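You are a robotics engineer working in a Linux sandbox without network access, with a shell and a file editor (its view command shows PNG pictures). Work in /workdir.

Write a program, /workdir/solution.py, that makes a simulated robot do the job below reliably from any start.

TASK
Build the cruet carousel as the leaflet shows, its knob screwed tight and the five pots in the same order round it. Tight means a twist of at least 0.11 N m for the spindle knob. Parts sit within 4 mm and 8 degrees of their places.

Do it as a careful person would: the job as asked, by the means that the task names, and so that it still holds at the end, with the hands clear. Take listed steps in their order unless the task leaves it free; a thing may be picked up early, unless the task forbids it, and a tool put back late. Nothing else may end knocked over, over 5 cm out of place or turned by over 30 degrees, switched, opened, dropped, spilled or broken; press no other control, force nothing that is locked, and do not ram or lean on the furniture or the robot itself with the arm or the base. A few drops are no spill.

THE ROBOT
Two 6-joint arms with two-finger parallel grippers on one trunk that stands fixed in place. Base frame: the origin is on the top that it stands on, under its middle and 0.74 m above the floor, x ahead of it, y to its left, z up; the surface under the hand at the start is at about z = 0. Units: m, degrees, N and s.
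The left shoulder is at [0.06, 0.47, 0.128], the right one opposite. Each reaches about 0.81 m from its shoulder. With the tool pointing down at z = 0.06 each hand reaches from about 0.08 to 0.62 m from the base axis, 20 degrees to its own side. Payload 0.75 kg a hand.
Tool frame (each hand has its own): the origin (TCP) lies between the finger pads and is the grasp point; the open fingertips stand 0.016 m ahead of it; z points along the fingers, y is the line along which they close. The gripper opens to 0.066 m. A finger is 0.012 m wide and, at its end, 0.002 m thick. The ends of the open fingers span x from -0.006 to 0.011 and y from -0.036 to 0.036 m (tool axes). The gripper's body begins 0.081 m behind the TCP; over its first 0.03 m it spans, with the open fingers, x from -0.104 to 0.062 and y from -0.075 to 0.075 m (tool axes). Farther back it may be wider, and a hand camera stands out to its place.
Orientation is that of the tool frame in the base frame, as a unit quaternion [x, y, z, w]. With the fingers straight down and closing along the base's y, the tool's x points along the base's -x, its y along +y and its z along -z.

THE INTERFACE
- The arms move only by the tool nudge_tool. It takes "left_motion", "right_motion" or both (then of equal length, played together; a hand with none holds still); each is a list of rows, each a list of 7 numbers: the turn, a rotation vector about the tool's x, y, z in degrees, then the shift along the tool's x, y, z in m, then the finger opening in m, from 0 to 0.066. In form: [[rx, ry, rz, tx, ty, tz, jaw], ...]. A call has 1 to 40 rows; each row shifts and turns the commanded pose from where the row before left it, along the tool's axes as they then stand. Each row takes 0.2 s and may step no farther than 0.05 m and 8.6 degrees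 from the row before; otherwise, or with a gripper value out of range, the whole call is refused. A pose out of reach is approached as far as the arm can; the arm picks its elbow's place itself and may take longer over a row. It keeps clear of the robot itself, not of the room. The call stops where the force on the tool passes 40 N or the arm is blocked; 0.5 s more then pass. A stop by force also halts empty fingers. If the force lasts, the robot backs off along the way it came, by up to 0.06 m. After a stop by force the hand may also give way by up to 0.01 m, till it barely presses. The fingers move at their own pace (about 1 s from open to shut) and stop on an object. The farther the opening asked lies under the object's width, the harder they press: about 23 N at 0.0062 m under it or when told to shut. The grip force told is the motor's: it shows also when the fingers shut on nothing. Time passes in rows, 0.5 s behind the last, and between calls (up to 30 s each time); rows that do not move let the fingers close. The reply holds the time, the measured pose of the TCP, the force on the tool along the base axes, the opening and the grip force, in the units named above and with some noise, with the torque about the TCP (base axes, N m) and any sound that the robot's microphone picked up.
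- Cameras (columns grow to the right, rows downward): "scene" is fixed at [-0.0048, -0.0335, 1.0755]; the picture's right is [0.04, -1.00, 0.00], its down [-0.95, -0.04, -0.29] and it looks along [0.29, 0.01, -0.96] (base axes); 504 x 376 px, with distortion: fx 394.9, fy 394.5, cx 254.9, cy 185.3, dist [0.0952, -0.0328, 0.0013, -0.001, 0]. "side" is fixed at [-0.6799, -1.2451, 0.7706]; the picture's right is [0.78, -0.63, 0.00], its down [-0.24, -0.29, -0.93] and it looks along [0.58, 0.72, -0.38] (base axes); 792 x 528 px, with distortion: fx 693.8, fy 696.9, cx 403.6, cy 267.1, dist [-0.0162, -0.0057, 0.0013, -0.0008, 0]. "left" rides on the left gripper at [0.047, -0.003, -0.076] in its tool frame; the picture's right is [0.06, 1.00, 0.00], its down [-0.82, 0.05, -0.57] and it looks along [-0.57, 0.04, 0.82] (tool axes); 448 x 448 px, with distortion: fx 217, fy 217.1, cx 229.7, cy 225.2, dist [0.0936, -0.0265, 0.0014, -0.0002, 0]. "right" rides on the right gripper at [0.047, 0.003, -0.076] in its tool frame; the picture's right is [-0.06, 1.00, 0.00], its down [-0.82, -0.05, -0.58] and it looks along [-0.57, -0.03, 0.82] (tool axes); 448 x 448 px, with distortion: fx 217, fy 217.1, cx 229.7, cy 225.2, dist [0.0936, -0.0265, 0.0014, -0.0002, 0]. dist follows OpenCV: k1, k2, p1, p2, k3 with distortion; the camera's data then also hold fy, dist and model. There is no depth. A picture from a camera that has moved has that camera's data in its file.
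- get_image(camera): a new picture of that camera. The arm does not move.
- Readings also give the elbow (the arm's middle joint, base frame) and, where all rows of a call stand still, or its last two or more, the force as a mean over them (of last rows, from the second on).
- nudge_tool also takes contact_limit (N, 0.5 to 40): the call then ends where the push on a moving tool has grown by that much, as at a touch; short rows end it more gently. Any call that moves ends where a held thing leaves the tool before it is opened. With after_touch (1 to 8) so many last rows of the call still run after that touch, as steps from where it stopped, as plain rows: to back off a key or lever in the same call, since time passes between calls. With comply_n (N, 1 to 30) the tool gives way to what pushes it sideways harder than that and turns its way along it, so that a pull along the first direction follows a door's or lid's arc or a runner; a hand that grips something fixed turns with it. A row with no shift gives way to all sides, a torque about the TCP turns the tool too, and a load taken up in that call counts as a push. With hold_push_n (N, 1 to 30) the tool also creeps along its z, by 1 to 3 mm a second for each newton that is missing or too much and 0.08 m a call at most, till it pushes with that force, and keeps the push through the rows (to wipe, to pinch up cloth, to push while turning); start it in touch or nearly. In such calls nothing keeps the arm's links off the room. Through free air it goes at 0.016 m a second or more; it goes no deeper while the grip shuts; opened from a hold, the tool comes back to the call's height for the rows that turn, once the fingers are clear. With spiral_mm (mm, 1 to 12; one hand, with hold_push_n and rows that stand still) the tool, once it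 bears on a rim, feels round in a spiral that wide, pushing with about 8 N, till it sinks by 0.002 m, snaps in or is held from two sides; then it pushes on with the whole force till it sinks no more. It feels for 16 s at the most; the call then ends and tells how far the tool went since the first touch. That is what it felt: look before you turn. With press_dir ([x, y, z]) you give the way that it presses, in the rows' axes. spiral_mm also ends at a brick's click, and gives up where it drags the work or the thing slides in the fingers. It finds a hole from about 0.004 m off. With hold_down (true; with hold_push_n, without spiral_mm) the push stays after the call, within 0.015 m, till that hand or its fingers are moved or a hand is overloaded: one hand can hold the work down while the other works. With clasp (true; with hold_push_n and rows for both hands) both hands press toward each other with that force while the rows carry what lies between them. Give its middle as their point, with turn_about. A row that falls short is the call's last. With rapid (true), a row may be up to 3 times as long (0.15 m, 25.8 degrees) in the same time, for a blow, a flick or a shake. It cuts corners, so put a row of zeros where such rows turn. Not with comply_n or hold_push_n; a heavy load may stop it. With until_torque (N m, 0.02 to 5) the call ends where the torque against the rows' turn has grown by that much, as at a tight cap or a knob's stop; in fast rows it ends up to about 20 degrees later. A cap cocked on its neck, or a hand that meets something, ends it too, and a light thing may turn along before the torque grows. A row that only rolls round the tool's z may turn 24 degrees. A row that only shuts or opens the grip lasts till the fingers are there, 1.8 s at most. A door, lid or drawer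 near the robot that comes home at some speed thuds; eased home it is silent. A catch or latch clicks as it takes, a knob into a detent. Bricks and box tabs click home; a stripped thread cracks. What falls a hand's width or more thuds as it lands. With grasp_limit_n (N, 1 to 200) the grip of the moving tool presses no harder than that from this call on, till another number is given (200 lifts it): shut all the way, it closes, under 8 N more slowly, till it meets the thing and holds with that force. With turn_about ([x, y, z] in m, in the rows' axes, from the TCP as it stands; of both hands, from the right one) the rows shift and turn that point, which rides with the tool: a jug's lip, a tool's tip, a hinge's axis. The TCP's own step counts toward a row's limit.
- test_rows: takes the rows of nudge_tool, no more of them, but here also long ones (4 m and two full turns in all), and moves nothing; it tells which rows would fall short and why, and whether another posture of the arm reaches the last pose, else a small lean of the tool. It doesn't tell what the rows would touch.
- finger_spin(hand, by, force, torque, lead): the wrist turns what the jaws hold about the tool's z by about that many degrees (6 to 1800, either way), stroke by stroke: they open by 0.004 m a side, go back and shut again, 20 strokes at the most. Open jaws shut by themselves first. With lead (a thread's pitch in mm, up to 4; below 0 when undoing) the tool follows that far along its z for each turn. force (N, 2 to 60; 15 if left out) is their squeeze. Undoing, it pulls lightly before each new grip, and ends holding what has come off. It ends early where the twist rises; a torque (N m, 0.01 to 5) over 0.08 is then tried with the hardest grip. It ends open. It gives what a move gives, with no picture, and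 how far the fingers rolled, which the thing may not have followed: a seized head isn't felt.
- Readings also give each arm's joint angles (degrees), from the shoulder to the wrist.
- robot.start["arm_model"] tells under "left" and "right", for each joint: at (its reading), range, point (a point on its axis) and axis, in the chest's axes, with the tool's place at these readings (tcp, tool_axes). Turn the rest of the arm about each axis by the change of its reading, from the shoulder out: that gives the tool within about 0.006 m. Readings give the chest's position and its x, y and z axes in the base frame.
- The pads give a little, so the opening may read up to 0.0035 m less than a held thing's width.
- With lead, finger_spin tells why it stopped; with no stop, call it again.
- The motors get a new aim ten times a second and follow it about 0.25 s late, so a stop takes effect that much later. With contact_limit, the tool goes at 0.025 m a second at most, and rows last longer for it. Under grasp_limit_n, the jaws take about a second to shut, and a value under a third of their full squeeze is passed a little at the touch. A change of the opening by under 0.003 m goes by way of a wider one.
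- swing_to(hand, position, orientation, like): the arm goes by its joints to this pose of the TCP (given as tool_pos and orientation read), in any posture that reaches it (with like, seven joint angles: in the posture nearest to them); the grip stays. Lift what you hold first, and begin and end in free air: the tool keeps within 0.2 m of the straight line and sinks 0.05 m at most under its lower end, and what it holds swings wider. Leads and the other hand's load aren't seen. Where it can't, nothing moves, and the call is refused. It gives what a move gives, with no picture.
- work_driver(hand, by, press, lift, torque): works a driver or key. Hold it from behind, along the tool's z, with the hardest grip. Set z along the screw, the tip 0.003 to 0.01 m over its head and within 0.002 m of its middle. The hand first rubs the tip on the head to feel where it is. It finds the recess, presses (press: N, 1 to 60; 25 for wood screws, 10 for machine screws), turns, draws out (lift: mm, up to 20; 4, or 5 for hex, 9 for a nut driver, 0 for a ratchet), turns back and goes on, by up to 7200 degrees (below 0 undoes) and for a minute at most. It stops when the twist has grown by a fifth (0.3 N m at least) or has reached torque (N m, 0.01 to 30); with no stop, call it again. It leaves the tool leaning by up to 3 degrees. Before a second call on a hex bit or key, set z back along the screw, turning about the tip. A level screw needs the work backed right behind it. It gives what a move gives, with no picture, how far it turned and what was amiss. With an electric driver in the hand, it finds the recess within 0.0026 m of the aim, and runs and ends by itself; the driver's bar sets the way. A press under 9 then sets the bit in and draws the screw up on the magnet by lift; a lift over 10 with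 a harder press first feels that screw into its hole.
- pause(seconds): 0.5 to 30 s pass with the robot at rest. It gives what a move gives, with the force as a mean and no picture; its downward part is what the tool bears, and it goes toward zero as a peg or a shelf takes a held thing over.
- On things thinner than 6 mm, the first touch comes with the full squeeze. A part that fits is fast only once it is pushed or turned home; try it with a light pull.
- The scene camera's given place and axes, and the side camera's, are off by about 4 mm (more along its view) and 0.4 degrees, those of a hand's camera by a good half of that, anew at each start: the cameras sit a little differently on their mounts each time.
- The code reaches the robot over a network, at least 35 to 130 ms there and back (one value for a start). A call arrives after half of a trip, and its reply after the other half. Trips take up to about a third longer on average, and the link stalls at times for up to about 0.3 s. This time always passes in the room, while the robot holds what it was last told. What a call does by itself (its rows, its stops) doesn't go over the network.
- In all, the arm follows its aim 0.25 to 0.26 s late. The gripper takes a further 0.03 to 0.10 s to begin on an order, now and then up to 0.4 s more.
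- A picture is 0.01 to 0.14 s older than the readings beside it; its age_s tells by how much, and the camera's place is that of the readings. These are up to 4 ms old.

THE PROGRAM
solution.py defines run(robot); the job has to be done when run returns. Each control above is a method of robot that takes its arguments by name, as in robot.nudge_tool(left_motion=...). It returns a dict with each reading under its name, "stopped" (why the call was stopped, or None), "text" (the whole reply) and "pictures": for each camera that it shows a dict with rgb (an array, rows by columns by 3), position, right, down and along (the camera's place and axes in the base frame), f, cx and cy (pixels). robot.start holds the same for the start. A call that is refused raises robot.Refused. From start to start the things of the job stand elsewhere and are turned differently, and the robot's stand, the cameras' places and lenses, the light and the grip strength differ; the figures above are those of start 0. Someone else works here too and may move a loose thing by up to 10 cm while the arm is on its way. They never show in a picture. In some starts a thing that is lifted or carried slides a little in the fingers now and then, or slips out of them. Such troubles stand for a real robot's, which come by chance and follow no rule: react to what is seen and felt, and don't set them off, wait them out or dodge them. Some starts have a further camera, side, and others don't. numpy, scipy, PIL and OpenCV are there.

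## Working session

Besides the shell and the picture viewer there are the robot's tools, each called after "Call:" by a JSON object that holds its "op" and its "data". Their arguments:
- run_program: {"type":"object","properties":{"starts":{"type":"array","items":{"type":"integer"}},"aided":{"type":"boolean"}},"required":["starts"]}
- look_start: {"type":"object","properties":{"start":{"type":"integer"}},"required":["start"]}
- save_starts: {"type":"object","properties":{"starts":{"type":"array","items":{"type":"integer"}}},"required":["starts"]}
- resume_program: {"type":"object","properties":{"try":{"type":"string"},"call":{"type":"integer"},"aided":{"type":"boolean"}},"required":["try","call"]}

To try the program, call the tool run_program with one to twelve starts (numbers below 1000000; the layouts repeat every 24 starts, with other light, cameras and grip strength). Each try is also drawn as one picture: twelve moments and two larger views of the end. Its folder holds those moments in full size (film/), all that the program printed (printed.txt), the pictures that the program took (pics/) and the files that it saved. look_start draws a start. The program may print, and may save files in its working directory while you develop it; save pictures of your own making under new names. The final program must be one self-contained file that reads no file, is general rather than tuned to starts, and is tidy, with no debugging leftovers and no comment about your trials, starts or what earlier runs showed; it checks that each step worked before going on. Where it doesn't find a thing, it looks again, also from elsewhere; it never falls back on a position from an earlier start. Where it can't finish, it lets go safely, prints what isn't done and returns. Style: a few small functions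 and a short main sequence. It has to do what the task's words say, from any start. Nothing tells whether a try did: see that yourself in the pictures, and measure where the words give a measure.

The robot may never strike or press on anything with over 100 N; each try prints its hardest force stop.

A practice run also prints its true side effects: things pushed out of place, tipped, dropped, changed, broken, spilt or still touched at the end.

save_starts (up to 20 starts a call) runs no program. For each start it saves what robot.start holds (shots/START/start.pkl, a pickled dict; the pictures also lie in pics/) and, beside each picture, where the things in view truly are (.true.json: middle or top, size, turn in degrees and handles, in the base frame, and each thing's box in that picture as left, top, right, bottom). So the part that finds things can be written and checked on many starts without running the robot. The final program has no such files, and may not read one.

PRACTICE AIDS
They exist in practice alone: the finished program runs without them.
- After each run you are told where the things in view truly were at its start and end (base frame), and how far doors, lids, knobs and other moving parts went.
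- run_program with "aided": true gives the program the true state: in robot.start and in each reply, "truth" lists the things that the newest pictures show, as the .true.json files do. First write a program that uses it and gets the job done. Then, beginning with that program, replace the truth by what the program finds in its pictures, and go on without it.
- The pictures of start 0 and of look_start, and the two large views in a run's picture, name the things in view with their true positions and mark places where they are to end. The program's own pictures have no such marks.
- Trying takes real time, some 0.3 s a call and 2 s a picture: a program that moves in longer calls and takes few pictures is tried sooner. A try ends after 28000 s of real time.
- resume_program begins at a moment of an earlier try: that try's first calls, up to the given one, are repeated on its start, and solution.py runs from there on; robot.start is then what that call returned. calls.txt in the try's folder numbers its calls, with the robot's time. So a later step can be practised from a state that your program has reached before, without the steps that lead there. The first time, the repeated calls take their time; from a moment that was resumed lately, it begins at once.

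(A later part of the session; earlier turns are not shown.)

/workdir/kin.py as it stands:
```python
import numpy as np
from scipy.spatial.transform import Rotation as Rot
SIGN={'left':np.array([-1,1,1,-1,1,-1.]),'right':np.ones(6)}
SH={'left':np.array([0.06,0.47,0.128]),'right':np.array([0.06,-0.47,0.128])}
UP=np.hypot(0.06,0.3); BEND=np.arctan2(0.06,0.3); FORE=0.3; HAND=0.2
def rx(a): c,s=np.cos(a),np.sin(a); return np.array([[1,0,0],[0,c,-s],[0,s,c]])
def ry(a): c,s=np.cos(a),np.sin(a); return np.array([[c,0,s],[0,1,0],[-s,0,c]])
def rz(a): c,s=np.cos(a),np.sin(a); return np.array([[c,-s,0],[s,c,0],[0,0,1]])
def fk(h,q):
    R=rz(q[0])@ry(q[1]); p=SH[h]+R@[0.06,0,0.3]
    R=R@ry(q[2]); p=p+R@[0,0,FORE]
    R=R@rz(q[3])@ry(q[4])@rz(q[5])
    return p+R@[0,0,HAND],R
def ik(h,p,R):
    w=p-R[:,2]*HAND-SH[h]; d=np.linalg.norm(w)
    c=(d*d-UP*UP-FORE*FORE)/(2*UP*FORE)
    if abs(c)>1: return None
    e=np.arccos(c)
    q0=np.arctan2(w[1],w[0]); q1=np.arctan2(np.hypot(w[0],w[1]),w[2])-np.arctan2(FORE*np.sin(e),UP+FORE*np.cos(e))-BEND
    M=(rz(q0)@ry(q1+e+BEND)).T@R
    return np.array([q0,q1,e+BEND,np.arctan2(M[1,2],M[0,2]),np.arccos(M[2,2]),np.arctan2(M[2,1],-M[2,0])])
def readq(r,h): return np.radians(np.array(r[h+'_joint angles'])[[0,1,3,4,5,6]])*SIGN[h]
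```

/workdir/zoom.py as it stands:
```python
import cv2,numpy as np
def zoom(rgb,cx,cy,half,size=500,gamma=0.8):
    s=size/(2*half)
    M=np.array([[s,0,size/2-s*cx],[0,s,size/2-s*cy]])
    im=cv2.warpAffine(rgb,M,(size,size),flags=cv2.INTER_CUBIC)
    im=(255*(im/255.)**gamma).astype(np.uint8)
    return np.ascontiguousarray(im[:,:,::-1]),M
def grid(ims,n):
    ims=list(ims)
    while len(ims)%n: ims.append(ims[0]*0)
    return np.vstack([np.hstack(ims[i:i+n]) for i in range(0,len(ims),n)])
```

View /workdir/v/a.png

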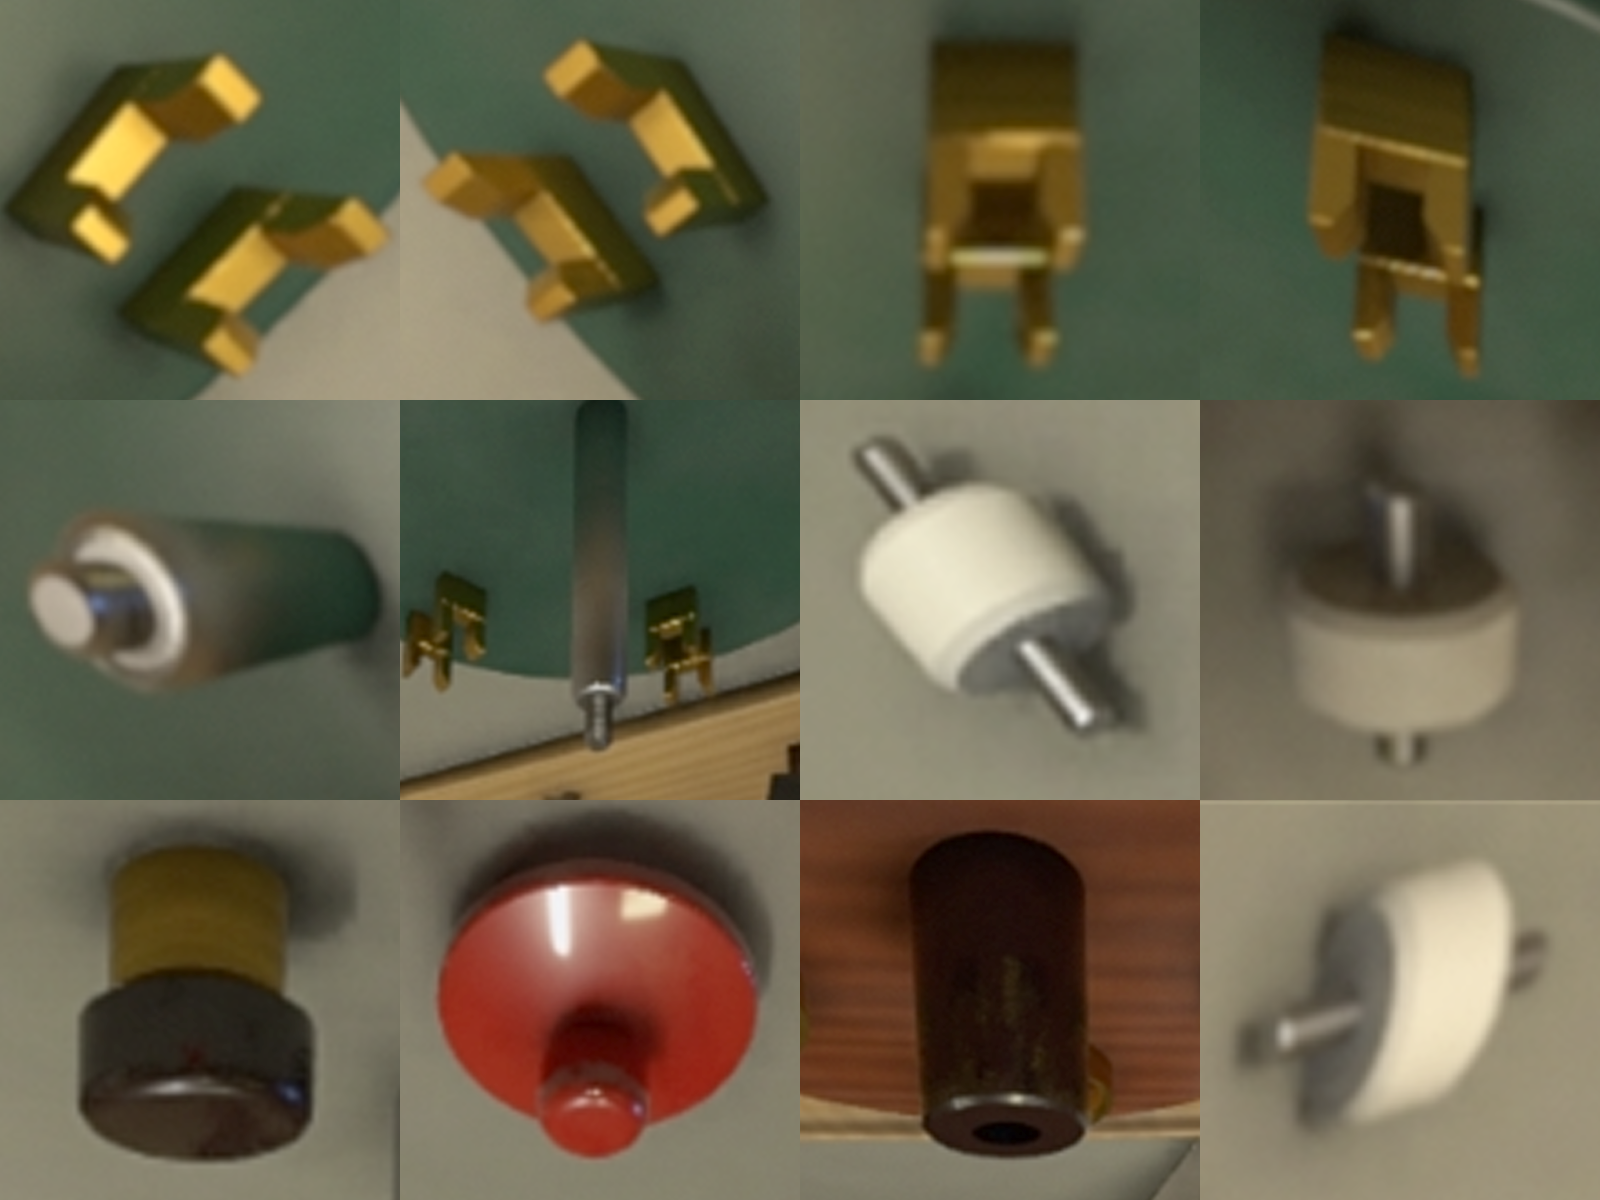

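```bash
cd /workdir; cat > vis0.py <<'E'
import numpy as np,cv2
from scipy.spatial.transform import Rotation as Rot
from scipy.ndimage import map_coordinates,gaussian_filter1d
from kin import *
def campose(p):
    R=np.array([p['right'],p['down'],p['along']]).T; u,_,v=np.linalg.svd(R); return np.array(p['position'],float),u@v
def proj(p,C):
    z=np.maximum(C[...,2],1e-3); x=np.clip(C[...,0]/z,-1.5,1.5); y=np.clip(C[...,1]/z,-1.5,1.5)
    k1,k2,p1,p2,k3=p['dist']; r2=np.minimum(x*x+y*y,2.2); s=1+r2*(k1+r2*(k2+r2*k3))
    return np.stack([p['f']*(x*s+2*p1*x*y+p2*(r2+2*x*x))+p['cx'],p['fy']*(y*s+p1*(r2+2*y*y)+2*p2*x*y)+p['cy']],-1)
def ring(r,z,n=48,c=(0,0)):
    a=np.arange(n)*2*np.pi/n; return np.stack([c[0]+r*np.cos(a),c[1]+r*np.sin(a),np.full(n,z)],1)
def lathe(prof,n=48,c=(0,0)): return np.vstack([ring(r,z,n,c) for r,z in prof])
def prism(x0,x1,yz): return np.array([[x,y,z] for x in (x0,x1) for y,z in yz])
def outline(p,C,sizes,step=2.5,union=True):
    """C: camera-frame vertices; returns (a,b,t,part) of the outline samples"""
    z=np.maximum(C[:,2],1e-3); n2=(C[:,:2]/z[:,None]*p['f']).astype(np.float32)
    hulls=[];o=0
    for s in sizes:
        hulls.append(o+cv2.convexHull(n2[o:o+s],returnPoints=False).ravel()); o+=s
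    A=[];B=[];T=[];K=[]
    for k,h in enumerate(hulls):
        b=np.roll(h,-1); ln=np.minimum(np.linalg.norm(n2[b]-n2[h],axis=1),600); cum=np.r_[0,np.cumsum(ln)]
        s=np.arange(step/2,cum[-1],step); i=np.searchsorted(cum,s,'right')-1
        A.append(h[i]);B.append(b[i]);T.append((s-cum[i])/ln[i]);K.append(np.full(len(s),k))
    A,B,T,K=map(np.concatenate,(A,B,T,K))
    if union:
        pt=n2[A]*(1-T[:,None])+n2[B]*T[:,None]; d=n2[B]-n2[A]; d/=np.linalg.norm(d,axis=1)[:,None]
        pt=pt+1.5*np.stack([d[:,1],-d[:,0]],1); keep=np.ones(len(A),bool)
        for k,h in enumerate(hulls):
            v=n2[h]; near=np.flatnonzero((pt>v.min(0)).all(1)&(pt<v.max(0)).all(1)&(K!=k))
            e=np.roll(v,-1,0)-v; w=pt[near,None]-v
            keep[near[(e[:,0]*w[...,1]-e[:,1]*w[...,0]>=0).all(1)]]=False
        A,B,T,K=A[keep],B[keep],T[keep],K[keep]
    return A,B,T,K
def pts(C,A,B,T): return C[A]*(1-T[:,None])+C[B]*T[:,None]
def normals(p,C,A,B,T):
    u=proj(p,pts(C,A,B,T)); d=proj(p,pts(C,A,B,T+1e-3))-u; d/=np.linalg.norm(d,axis=1)[:,None]+1e-12
    return u,np.stack([d[:,1],-d[:,0]],1)
def search(img,u,n,reach,sign=1,ok=None):
    s=np.arange(-reach-1.5,reach+1.51,0.5); q=u[:,None]+s[None,:,None]*n[:,None]
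    if img.ndim==2:
        g=-sign*gaussian_filter1d(map_coordinates(img,[q[...,1],q[...,0]],order=1,mode='nearest'),1.5,axis=1,order=1)
    else:
        g=np.sqrt(sum(gaussian_filter1d(map_coordinates(img[...,c],[q[...,1],q[...,0]],order=1,mode='nearest'),1.5,axis=1,order=1)**2 for c in range(3)))
    w=g*np.exp(-0.5*(s/(reach*1.2))**2)
    i=np.argmax(w[:,3:-3],1)+3; r=np.arange(len(u)); a,b,c=g[r,i-1],g[r,i],g[r,i+1]
    off=s[i]+0.5*np.clip(0.5*(a-c)/np.minimum(a-2*b+c,-1e-9),-1,1)
    good=(u>3).all(1)&(u<np.array(img.shape[1::-1])-4).all(1)
    if ok is not None: good&=map_coordinates(ok.astype(np.float32),[u[:,1],u[:,0]],order=0,mode='nearest')>0.5
    return off,b*good
def fingers_open(shape=(448,448)):
    m=np.ones(shape,np.uint8)
    cv2.fillPoly(m,[np.array([[0,215],[160,168],[172,205],[80,448],[0,448]]),np.array([[448,215],[295,165],[290,205],[380,448],[448,448]])],0)
    return m
E
cat > fitbase.py <<'E'
import pickle,sys
from vis0 import *
from zoom import *
from scipy.optimize import least_squares
np.set_printoptions(precision=2,suppress=True,linewidth=200)
L=pickle.load(open('runs/005_start0/log.pkl','rb'))
P=[l for l in L if l['kind']=='pic' and l['h']!='scene']
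names='h r1 r2 t w hb hp s0 s1 hm ch sr sh st'.split()
g0=np.array([14,69,91,5.5,8,27,39,3.5,6,34,1,6,92,3.])
def model(g):
    h,r1,r2,t,w,hb,hp,s0,s1,hm,ch,sr,sh,st=g/1000
    forks=[]
    for k in range(6):
        for r in (r1,r2):
            for q in (prism(r-t/2,r+t/2,[(-w,h),(w,h),(w,hb),(-w,hb)]),prism(r-t/2,r+t/2,[(s0,hb),(w,hb),(w,hp),(s1,hp),(s0,hm)]),prism(r-t/2,r+t/2,[(-s0,hb),(-w,hb),(-w,hp),(-s1,hp),(-s0,hm)])):
                forks.append(q@rz(k*np.pi/3).T)
    disc=[lathe([(0.1,0.0),(0.1,h-ch),(0.1-ch,h)],120)]
    sp=[lathe([(sr,h),(sr,sh)],24),lathe([(st,sh),(st,0.102)],24)]
    return forks,disc,sp
O=np.array([0.29,-0.037,0]);RO=rz(np.radians(-93))
def tocam(l,x,V):
    c,R=campose(l['pic']); tcp=np.array(l['r'][l['h']+'_tool_pos']); dR=Rot.from_rotvec(x[:3]).as_matrix()
    c=tcp+x[3:]+dR@(c-tcp); R=dR@R
    return (V@RO.T+O-c)@R
def feats(rgb):
    f=cv2.GaussianBlur(rgb.astype(np.float32),(0,0),0.6); s=f.sum(2)+30
    return (f[...,0]-f[...,2])/s*3,(f[...,1]-f[...,0])/s*8,np.log(f+20)
idx=[0,1,2,3,4,5,6,7,8,9,10,11,22,23,24,25]
F={i:feats(P[i]['pic']['rgb']) for i in idx}
X={i:np.zeros(6) for i in idx}; g=g0.copy(); ok=fingers_open()
def match(i,x,g,reach,which):
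    l=P[i]; M=model(g); out=[]
    for m in which:
        V=np.vstack(M[m]); C=tocam(l,x,V); A,B,T,K=outline(l['pic'],C,[len(v) for v in M[m]],step=[2,4,3][m])
        u,n=normals(l['pic'],C,A,B,T)
        off,st=search(F[i][m if reach>2.2 else 2],u,n,reach,ok=ok)
        if m==1:
            z=pts(V,A,B,T)[:,2]; st=st*(z>0.005)+st*(z<=0.005)*(0.5 if reach>2.2 else 0)
        k=st>0.02
        out.append((m,A[k],B[k],T[k],u[k]+n[k]*off[k,None],n[k],np.sqrt(np.minimum(st[k],0.1)/0.1)))
    return out
def res(i,x,Vs,mt):
    return np.concatenate([w*((proj(P[i]['pic'],tocam(P[i],x,pts(Vs[m],A,B,T)))-e)*n).sum(1) for m,A,B,T,e,n,w in mt])
def single(i,reaches):
    Vs=[np.vstack(m) for m in model(g)]
    for reach,which in reaches:
        mt=match(i,X[i],g,reach,which)
        X[i]=least_squares(lambda x:np.r_[res(i,x,Vs,mt),x[:3]/0.06,x[3:]/0.008],X[i],loss='cauchy',f_scale=max(0.6,reach/5),x_scale=[.01]*3+[.001]*3).x
for i in idx: single(i,[(20,[1]),(12,[1]),(10,[0,1]),(8,[0,1]),(6,[0,1]),(4,[0,1]),(3,[0,1])])
for it,reach in enumerate([4,3,3,2,2,2]):
    mts={i:match(i,X[i],g,reach,[0,1]+([2] if it>1 else [])) for i in idx}
    for _ in range(3):
        n=len(g)+6*len(idx); H=np.zeros((n,n)); b=np.zeros(n)
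        Vs=[np.vstack(m) for m in model(g)]; Vg=[[np.vstack(m) for m in model(g+0.01*e)] for e in np.eye(len(g))]
        for j,i in enumerate(idx):
            r=res(i,X[i],Vs,mts[i]); J=np.stack([(res(i,X[i],V,mts[i])-r)/0.01 for V in Vg]+[(res(i,X[i]+1e-5*e,Vs,mts[i])-r)/1e-5 for e in np.eye(6)],1)
            w=1/(1+(r/0.5)**2); ii=np.r_[np.arange(len(g)),len(g)+6*j+np.arange(6)]
            H[np.ix_(ii,ii)]+=J.T@(J*w[:,None]); b[ii]+=J.T@(w*r)
        H[np.arange(len(g)),np.arange(len(g))]+=1
        d=-np.linalg.solve(H,b); g=g+d[:len(g)]
        for j,i in enumerate(idx): X[i]=X[i]+d[len(g)+6*j:][:6]
    print(dict(zip(names,g.round(2).tolist())))
ims=[]
for i in idx:
    l=P[i]; print(i,l['h'],np.degrees(readq(l['r'],l['h'])),'rot',np.degrees(X[i][:3]),'pos',X[i][3:]*1000)
    im,Mz=zoom(l['pic']['rgb'],224,140,150,400)
    for m in model(g):
        C=tocam(l,X[i],np.vstack(m)); A,B,T,K=outline(l['pic'],C,[len(v) for v in m]); 
        for u in proj(l['pic'],pts(C,A,B,T))@Mz[:,:2].T+Mz[:,2]:
            if 0<=u[0]<399 and 0<=u[1]<399: im[int(u[1]+.5),int(u[0]+.5)]=(255,0,255)
    ims.append(im)
cv2.imwrite('v/a.png',grid(ims,4))
pickle.dump((X,g),open('basefit.pkl','wb'))
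E
time python3 fitbase.py
```

```text
{'h': 11.32, 'r1': 67.74, 'r2': 88.85, 't': 5.55, 'w': 7.59, 'hb': 23.67, 'hp': 34.06, 's0': 3.89, 's1': 5.83, 'hm': 29.82, 'ch': 0.95, 'sr': 6.0, 'sh': 92.0, 'st': 3.0}
{'h': 7.54, 'r1': 66.08, 'r2': 86.56, 't': 5.54, 'w': 7.31, 'hb': 19.39, 'hp': 29.29, 's0': 3.87, 's1': 5.74, 'hm': 25.37, 'ch': 2.12, 'sr': 6.0, 'sh': 92.0, 'st': 3.0}
{'h': 5.71, 'r1': 65.06, 'r2': 85.18, 't': 5.5, 'w': 7.2, 'hb': 17.34, 'hp': 27.07, 's0': 3.82, 's1': 5.69, 'hm': 23.14, 'ch': 3.33, 'sr': 5.91, 'sh': 89.07, 'st': 2.59}
{'h': 5.38, 'r1': 64.29, 'r2': 84.33, 't': 5.37, 'w': 7.22, 'hb': 17.22, 'hp': 26.78, 's0': 3.86, 's1': 5.55, 'hm': 22.99, 'ch': 2.86, 'sr': 5.82, 'sh': 88.81, 'st': 2.61}
{'h': 5.44, 'r1': 64.16, 'r2': 84.16, 't': 5.36, 'w': 7.23, 'hb': 16.98, 'hp': 26.83, 's0': 3.83, 's1': 5.58, 'hm': 22.72, 'ch': 2.96, 'sr': 5.82, 'sh': 88.8, 'st': 2.69}
{'h': 5.52, 'r1': 64.13, 'r2': 84.12, 't': 5.37, 'w': 7.24, 'hb': 16.96, 'hp': 26.87, 's0': 3.83, 's1': 5.55, 'hm': 22.52, 'ch': 2.99, 'sr': 5.83, 'sh': 88.82, 'st': 2.74}
0 left [-63.1  40.2  35.1   0.4 105.3 -62.9] rot [ 0.94 -3.32  1.  ] pos [ -3.68   1.06 -16.98]
1 left [-63.1  40.2  44.2   0.6  98.1  -3.1] rot [ 1.04 -3.11  0.54] pos [ -0.15   1.67 -16.3 ]
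2 left [-63.1  40.1  43.9   0.6  98.3  56.6] rot [ 1.15 -2.6   0.38] pos [  3.01  -0.09 -16.94]
3 left [-66.7  40.1  46.1   0.6  95.2 103. ] rot [ 0.84 -3.    0.36] pos [  2.34  -1.98 -16.14]
4 left [ -64.7   29.1   66.6    0.6   86.7 -124.4] rot [ 1.2  -3.38 -0.16] pos [ -1.99  -1.83 -16.39]
5 left [-67.2  14.3  94.3   4.7  48.9  -9.8] rot [ 1.12 -2.51 -0.8 ] pos [ -1.18  -0.67 -15.51]
6 left [-66.6   0.6 115.9  14.1  21.1 -17. ] rot [ 1.03 -2.12 -1.41] pos [ -4.92  -2.68 -15.67]
7 left [-61.3  29.1  65.9  -4.2  76.5  29.4] rot [ 1.63 -2.54 -0.14] pos [  1.61   0.5  -16.44]
8 left [-61.6  28.9  78.7   0.6  72.3  31. ] rot [ 1.51 -2.81 -0.73] pos [  1.91   0.32 -15.49]
9 left [ -61.6   29.1   77.8    0.5   73.  -148.6] rot [ 1.43 -2.46 -0.74] pos [ -0.62  -2.76 -15.22]
10 left [-47.1   9.5 117.2 -61.8  34.7  93.5] rot [ 2.37 -1.31 -1.76] pos [ -6.6   -0.56 -20.27]
11 left [ -82.9   15.3  111.7   60.1   47.4 -104.1] rot [ 0.03 -1.99 -1.9 ] pos [ -4.93  -6.72 -10.68]
22 right [59.1 21.8 65.9 -0.5 92.7 -0.7] rot [ 0.7  -2.79  2.45] pos [ -2.94   3.52 -12.73]
23 right [ 59.3  22.   70.7  -0.9  87.4 -80.4] rot [ 0.88 -2.51  2.6 ] pos [ -1.8    4.96 -12.73]
24 right [59.3 22.1 71.  -1.  87.2 79.1] rot [ 0.11 -2.64  2.58] pos [ -4.34   5.5  -12.24]
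25 right [ 58.5  -7.  119.9   0.7  28.9  -2.4] rot [-0.52 -3.44  2.68] pos [-5.92  4.51 -7.88]
real	0m21.169s
user	0m20.762s
sys	0m0.448s
```

View /workdir/v/a.png

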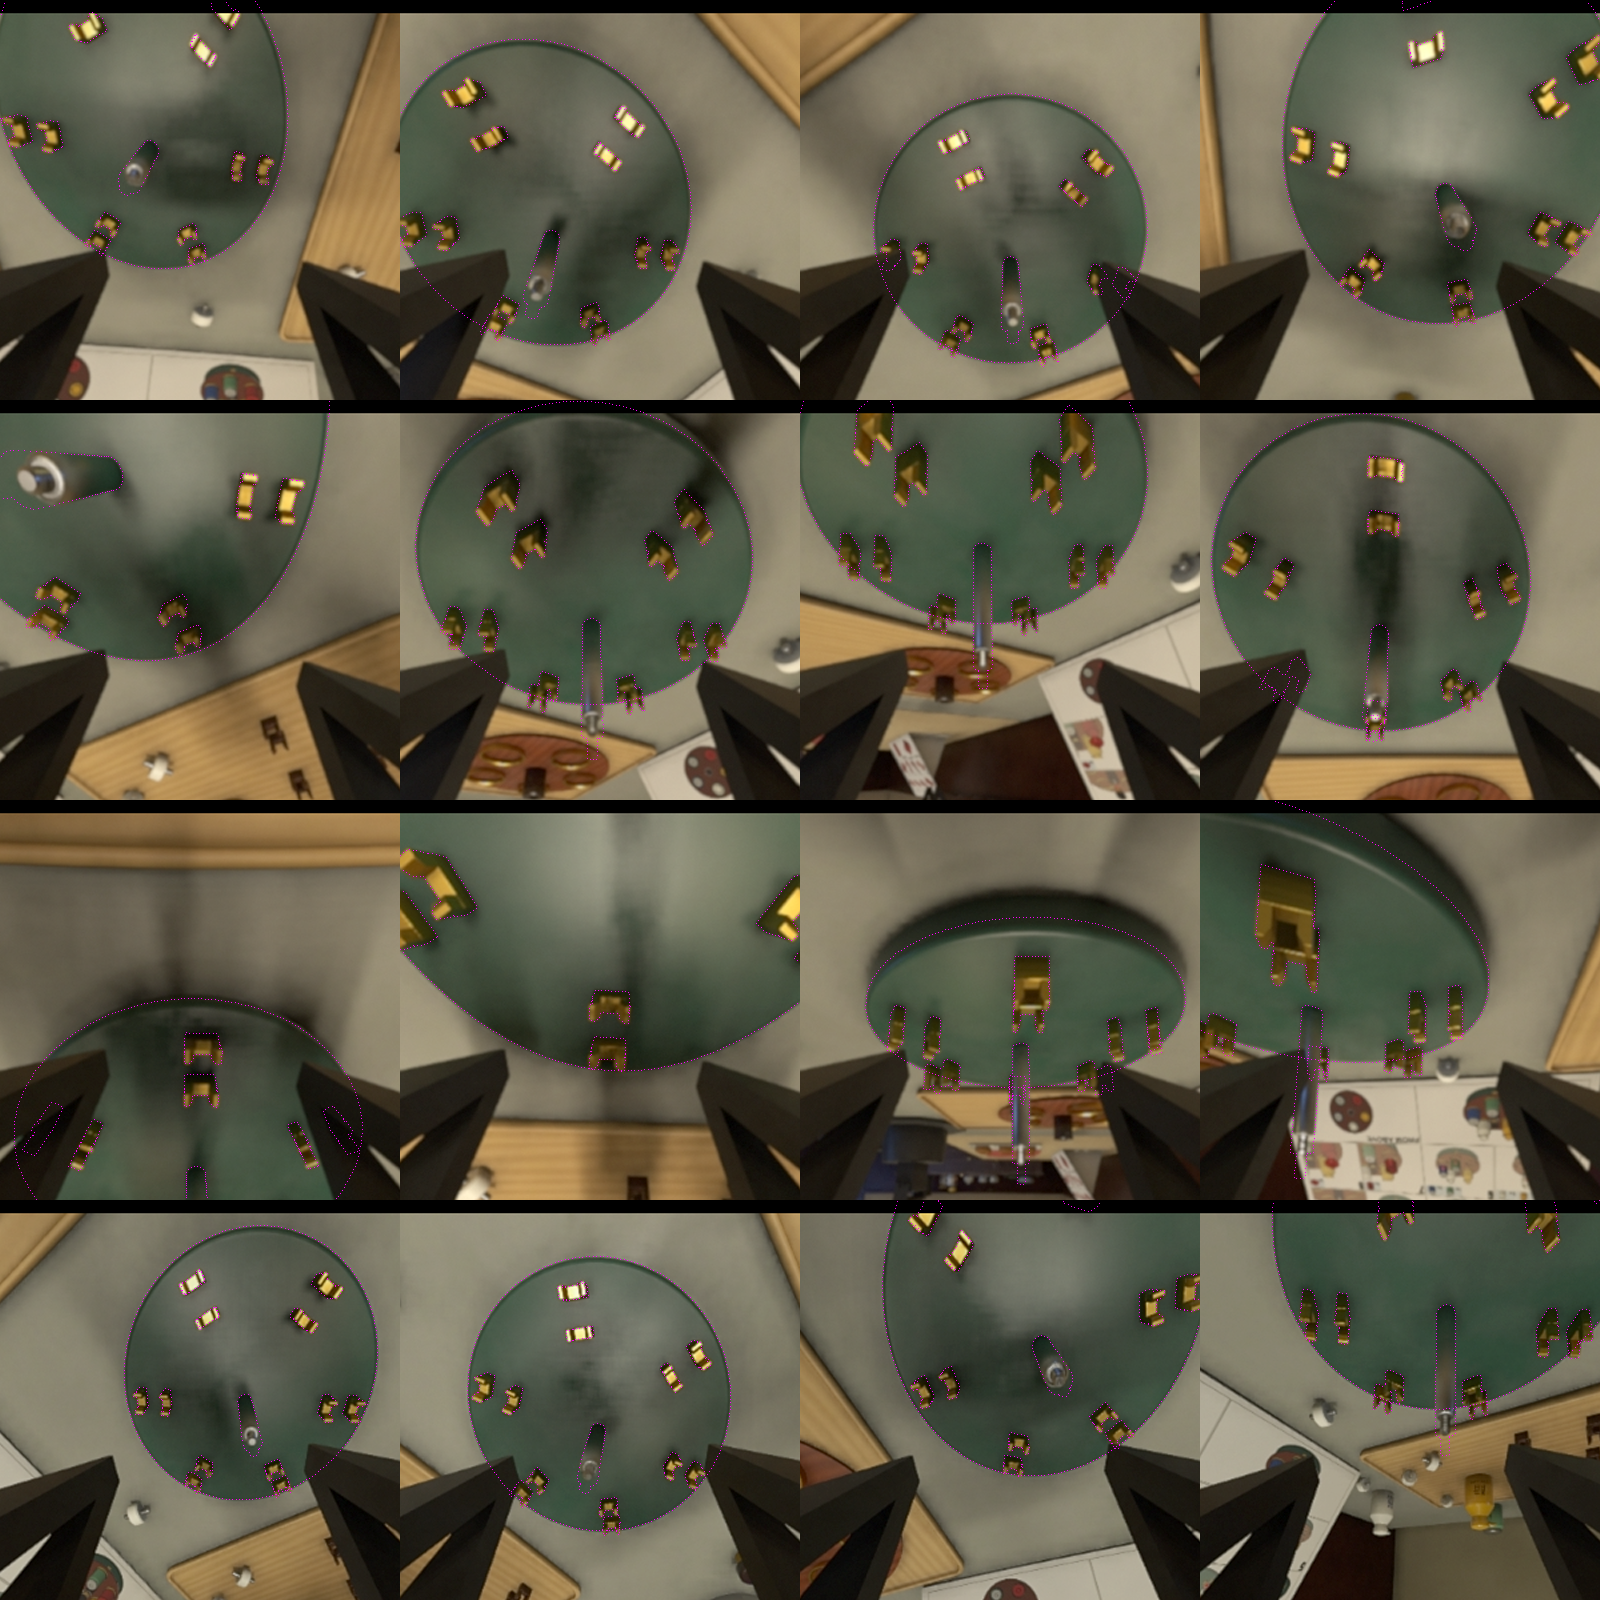

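```bash
cd /workdir; sed -i 's/^g0=.*/g0=np.array([16,64.1,84.1,5.4,7.3,27.5,37.4,3.8,5.5,33,2.5,6,92,3.])/; s/st=st\*(z>0.005)+st.*/st=st*(z>0.005)/; s/H\[np.arange(len(g)),np.arange(len(g))\]+=1/H[np.arange(len(g)),np.arange(len(g))]+=1/; s/enumerate(\[4,3,3,2,2,2\])/enumerate([3,3,3,3,2,2,2,2])/; s/if it>1 else/if it>0 else/' fitbase.py; sed -i 's/search(F\[i\]\[m if reach>2.2 else 2\]/search(F[i][m if reach>2.2 else 2]/' fitbase.py;  python3 fitbase.py | tail -18
cat > fitplat.py <<'E'
import pickle,sys
from vis0 import *
from zoom import *
from scipy.optimize import least_squares
np.set_printoptions(precision=2,suppress=True,linewidth=200)
L=pickle.load(open('runs/005_start0/log.pkl','rb'))
P=[l for l in L if l['kind']=='pic' and l['h']!='scene']
names='h rr ri ro hr hub bore ch'.split()
g0=np.array([8,72,26,29,14,15,7,0.5])
def model(g):
    h,rr,ri,ro,hr,hub,bore,ch=g/1000
    cs=[(rr*np.cos(a),rr*np.sin(a)) for a in np.pi/2+np.arange(5)*2*np.pi/5]
    return [lathe([(ro,hr)],64,c) for c in cs],[lathe([(ri,hr)],64,c) for c in cs],[lathe([(0.11,0),(0.11,h)],120)],[lathe([(hub,h),(hub,0.046-ch),(hub-ch,0.046)],48)],[lathe([(bore,0.046)],48)],[lathe([(ro,hr),(ro,h)],64,c) for c in cs]
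O=np.array([0.361,-0.325,0.005]);RO=rz(np.radians(-90))
def tocam(l,x,V):
    c,R=campose(l['pic']); tcp=np.array(l['r'][l['h']+'_tool_pos']); dR=Rot.from_rotvec(x[:3]).as_matrix()
    c=tcp+x[3:]+dR@(c-tcp); R=dR@R
    return (V@RO.T+O-c)@R
def feats(rgb):
    f=cv2.GaussianBlur(rgb.astype(np.float32),(0,0),0.6); l=np.log(f+20)
    return l[...,1],-l[...,1],-l[...,1],-l[...,0],-l[...,0],(f[...,1]-f[...,2])/(f.sum(2)+30)*8
idx=[16,17,18,19,20,21]
F={i:feats(P[i]['pic']['rgb']) for i in idx}
X={i:np.array([0.01,-0.05,0.03,0,0,0]) for i in idx}; g=g0.copy(); ok=fingers_open()
def match(i,x,g,reach,which):
    l=P[i]; M=model(g); out=[]
    for m in which:
        V=np.vstack(M[m]); C=tocam(l,x,V); A,B,T,K=outline(l['pic'],C,[len(v) for v in M[m]],step=3,union=False)
        u,n=normals(l['pic'],C,A,B,T)
        off,st=search(F[i][m],u,n,reach,ok=ok)
        if m==5: st=st*(pts(V,A,B,T)[:,2]<g[0]/1000+0.001)*(i in (19,20))
        if m==0 and i in (19,20): st=st*0.3
        k=st>0.02
        out.append((m,A[k],B[k],T[k],u[k]+n[k]*off[k,None],n[k],np.sqrt(np.minimum(st[k],0.1)/0.1)))
    return out
def res(i,x,Vs,mt):
    return np.concatenate([w*((proj(P[i]['pic'],tocam(P[i],x,pts(Vs[m],A,B,T)))-e)*n).sum(1) for m,A,B,T,e,n,w in mt])
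def single(i,reaches):
    Vs=[np.vstack(m) for m in model(g)]
    for reach,which in reaches:
        mt=match(i,X[i],g,reach,which)
        X[i]=least_squares(lambda x:np.r_[res(i,x,Vs,mt),x[:3]/0.06,x[3:]/0.008],X[i],loss='cauchy',f_scale=max(0.6,reach/5),x_scale=[.01]*3+[.001]*3).x
for i in idx: single(i,[(20,[2,3]),(12,[2,3]),(10,[0,1,2,3]),(8,[0,1,2,3]),(6,[0,1,2]),(4,[0,1,2])])
for it,reach in enumerate([5,4,3,3,2,2,2]):
    mts={i:match(i,X[i],g,reach,range(6)) for i in idx}
    for _ in range(3):
        n=len(g)+6*len(idx); H=np.zeros((n,n)); b=np.zeros(n)
        Vs=[np.vstack(m) for m in model(g)]; Vg=[[np.vstack(m) for m in model(g+0.01*e)] for e in np.eye(len(g))]
        for j,i in enumerate(idx):
            r=res(i,X[i],Vs,mts[i]); J=np.stack([(res(i,X[i],V,mts[i])-r)/0.01 for V in Vg]+[(res(i,X[i]+1e-5*e,Vs,mts[i])-r)/1e-5 for e in np.eye(6)],1)
            w=1/(1+(r/0.5)**2); ii=np.r_[np.arange(len(g)),len(g)+6*j+np.arange(6)]
            H[np.ix_(ii,ii)]+=J.T@(J*w[:,None]); b[ii]+=J.T@(w*r)
        H[np.arange(len(g)),np.arange(len(g))]+=1
        d=-np.linalg.solve(H,b); g=g+d[:len(g)]
        for j,i in enumerate(idx): X[i]=X[i]+d[len(g)+6*j:][:6]
print(dict(zip(names,g.round(2).tolist())))
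ims=[]
for i in idx:
    l=P[i]; print(i,l['h'],np.degrees(readq(l['r'],l['h'])),'rot',np.degrees(X[i][:3]),'pos',X[i][3:]*1000)
    im,Mz=zoom(l['pic']['rgb'],224,130,140,500)
    for m in model(g):
        C=tocam(l,X[i],np.vstack(m)); A,B,T,K=outline(l['pic'],C,[len(v) for v in m],union=False); 
        for u in proj(l['pic'],pts(C,A,B,T))@Mz[:,:2].T+Mz[:,2]:
            if 0<=u[0]<499 and 0<=u[1]<499: im[int(u[1]+.5),int(u[0]+.5)]=(255,255,0)
    ims.append(im)
cv2.imwrite('v/b.png',grid(ims,3))
pickle.dump((X,g),open('platfit.pkl','wb'))
E
python3 fitplat.py; python3 -c "
import cv2;cv2.imwrite('v/a.png',cv2.imread('v/a.png')[400:1200,400:])"
```

```text
{'h': 17.62, 'r1': 64.33, 'r2': 84.36, 't': 5.39, 'w': 7.27, 'hb': 29.23, 'hp': 39.14, 's0': 3.88, 's1': 5.62, 'hm': 34.65, 'ch': 2.28, 'sr': 5.84, 'sh': 90.84, 'st': 2.08}
{'h': 17.65, 'r1': 64.33, 'r2': 84.36, 't': 5.4, 'w': 7.27, 'hb': 29.21, 'hp': 39.15, 's0': 3.88, 's1': 5.61, 'hm': 34.55, 'ch': 2.28, 'sr': 5.85, 'sh': 90.57, 'st': 2.08}
0 left [-63.1  40.2  35.1   0.4 105.3 -62.9] rot [ 1.65 -3.17  1.1 ] pos [-3.59 -0.88 -2.47]
1 left [-63.1  40.2  44.2   0.6  98.1  -3.1] rot [ 1.42 -3.09  0.54] pos [-0.18  1.17 -2.76]
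2 left [-63.1  40.1  43.9   0.6  98.3  56.6] rot [ 1.24 -2.9   0.41] pos [ 2.53  0.01 -3.25]
3 left [-66.7  40.1  46.1   0.6  95.2 103. ] rot [ 1.28 -2.89  0.32] pos [ 2.69 -2.8  -2.89]
4 left [ -64.7   29.1   66.6    0.6   86.7 -124.4] rot [ 1.45 -2.92 -0.16] pos [-1.32 -2.24 -2.71]
5 left [-67.2  14.3  94.3   4.7  48.9  -9.8] rot [ 1.1  -2.61 -0.78] pos [-1.55 -0.33 -2.91]
6 left [-66.6   0.6 115.9  14.1  21.1 -17. ] rot [ 0.96 -2.16 -1.4 ] pos [-5.24 -2.1  -3.09]
7 left [-61.3  29.1  65.9  -4.2  76.5  29.4] rot [ 1.5  -2.81 -0.04] pos [ 0.96  1.03 -3.6 ]
8 left [-61.6  28.9  78.7   0.6  72.3  31. ] rot [ 1.37 -2.86 -0.74] pos [ 1.88  0.75 -3.17]
9 left [ -61.6   29.1   77.8    0.5   73.  -148.6] rot [ 1.49 -2.55 -0.74] pos [-0.74 -2.73 -2.7 ]
10 left [-47.1   9.5 117.2 -61.8  34.7  93.5] rot [ 2.42 -1.27 -1.76] pos [-6.56 -0.05 -7.8 ]
11 left [ -82.9   15.3  111.7   60.1   47.4 -104.1] rot [ 4.64 -8.29 -1.84] pos [-10.84 -10.82  -5.73]
22 right [59.1 21.8 65.9 -0.5 92.7 -0.7] rot [ 0.37 -2.84  2.46] pos [-3.17  4.25  0.46]
23 right [ 59.3  22.   70.7  -0.9  87.4 -80.4] rot [ 0.64 -2.69  2.61] pos [-2.11  5.34  0.34]
24 right [59.3 22.1 71.  -1.  87.2 79.1] rot [ 0.11 -2.66  2.57] pos [-4.51  5.45  0.27]
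25 right [ 58.5  -7.  119.9   0.7  28.9  -2.4] rot [-0.44 -3.52  2.68] pos [-6.25  4.02  4.55]
{'h': 8.37, 'rr': 74.97, 'ri': 25.21, 'ro': 27.65, 'hr': 13.91, 'hub': 15.97, 'bore': 6.47, 'ch': 1.01}
16 right [24.3 -1.9 98.  -0.1 84.2 24.4] rot [-1.3  -2.67  2.55] pos [-1.72  0.45  5.19]
17 right [ 29.5  -1.2 106.   -0.4  74.8 -29.9] rot [-0.84 -2.87  2.79] pos [-0.76  0.89  5.01]
18 right [  29.7   -1.2  106.1   -0.5   74.7 -109.8] rot [-0.74 -2.31  2.83] pos [1.71 2.32 4.6 ]
19 right [ 43.  -22.7 135.4 -33.5  46.1  61.6] rot [-1.49 -2.9   3.39] pos [-7.73  6.84  7.34]
20 right [ 61.5 -16.2 156.4 -90.3  50.  133.2] rot [-1.94 -0.09  3.61] pos [-11.25   9.68   2.48]
21 right [ 25.9   0.8 116.7  -0.6  62.4  26.1] rot [-1.07 -2.78  3.16] pos [-1.9   0.68  4.43]
```

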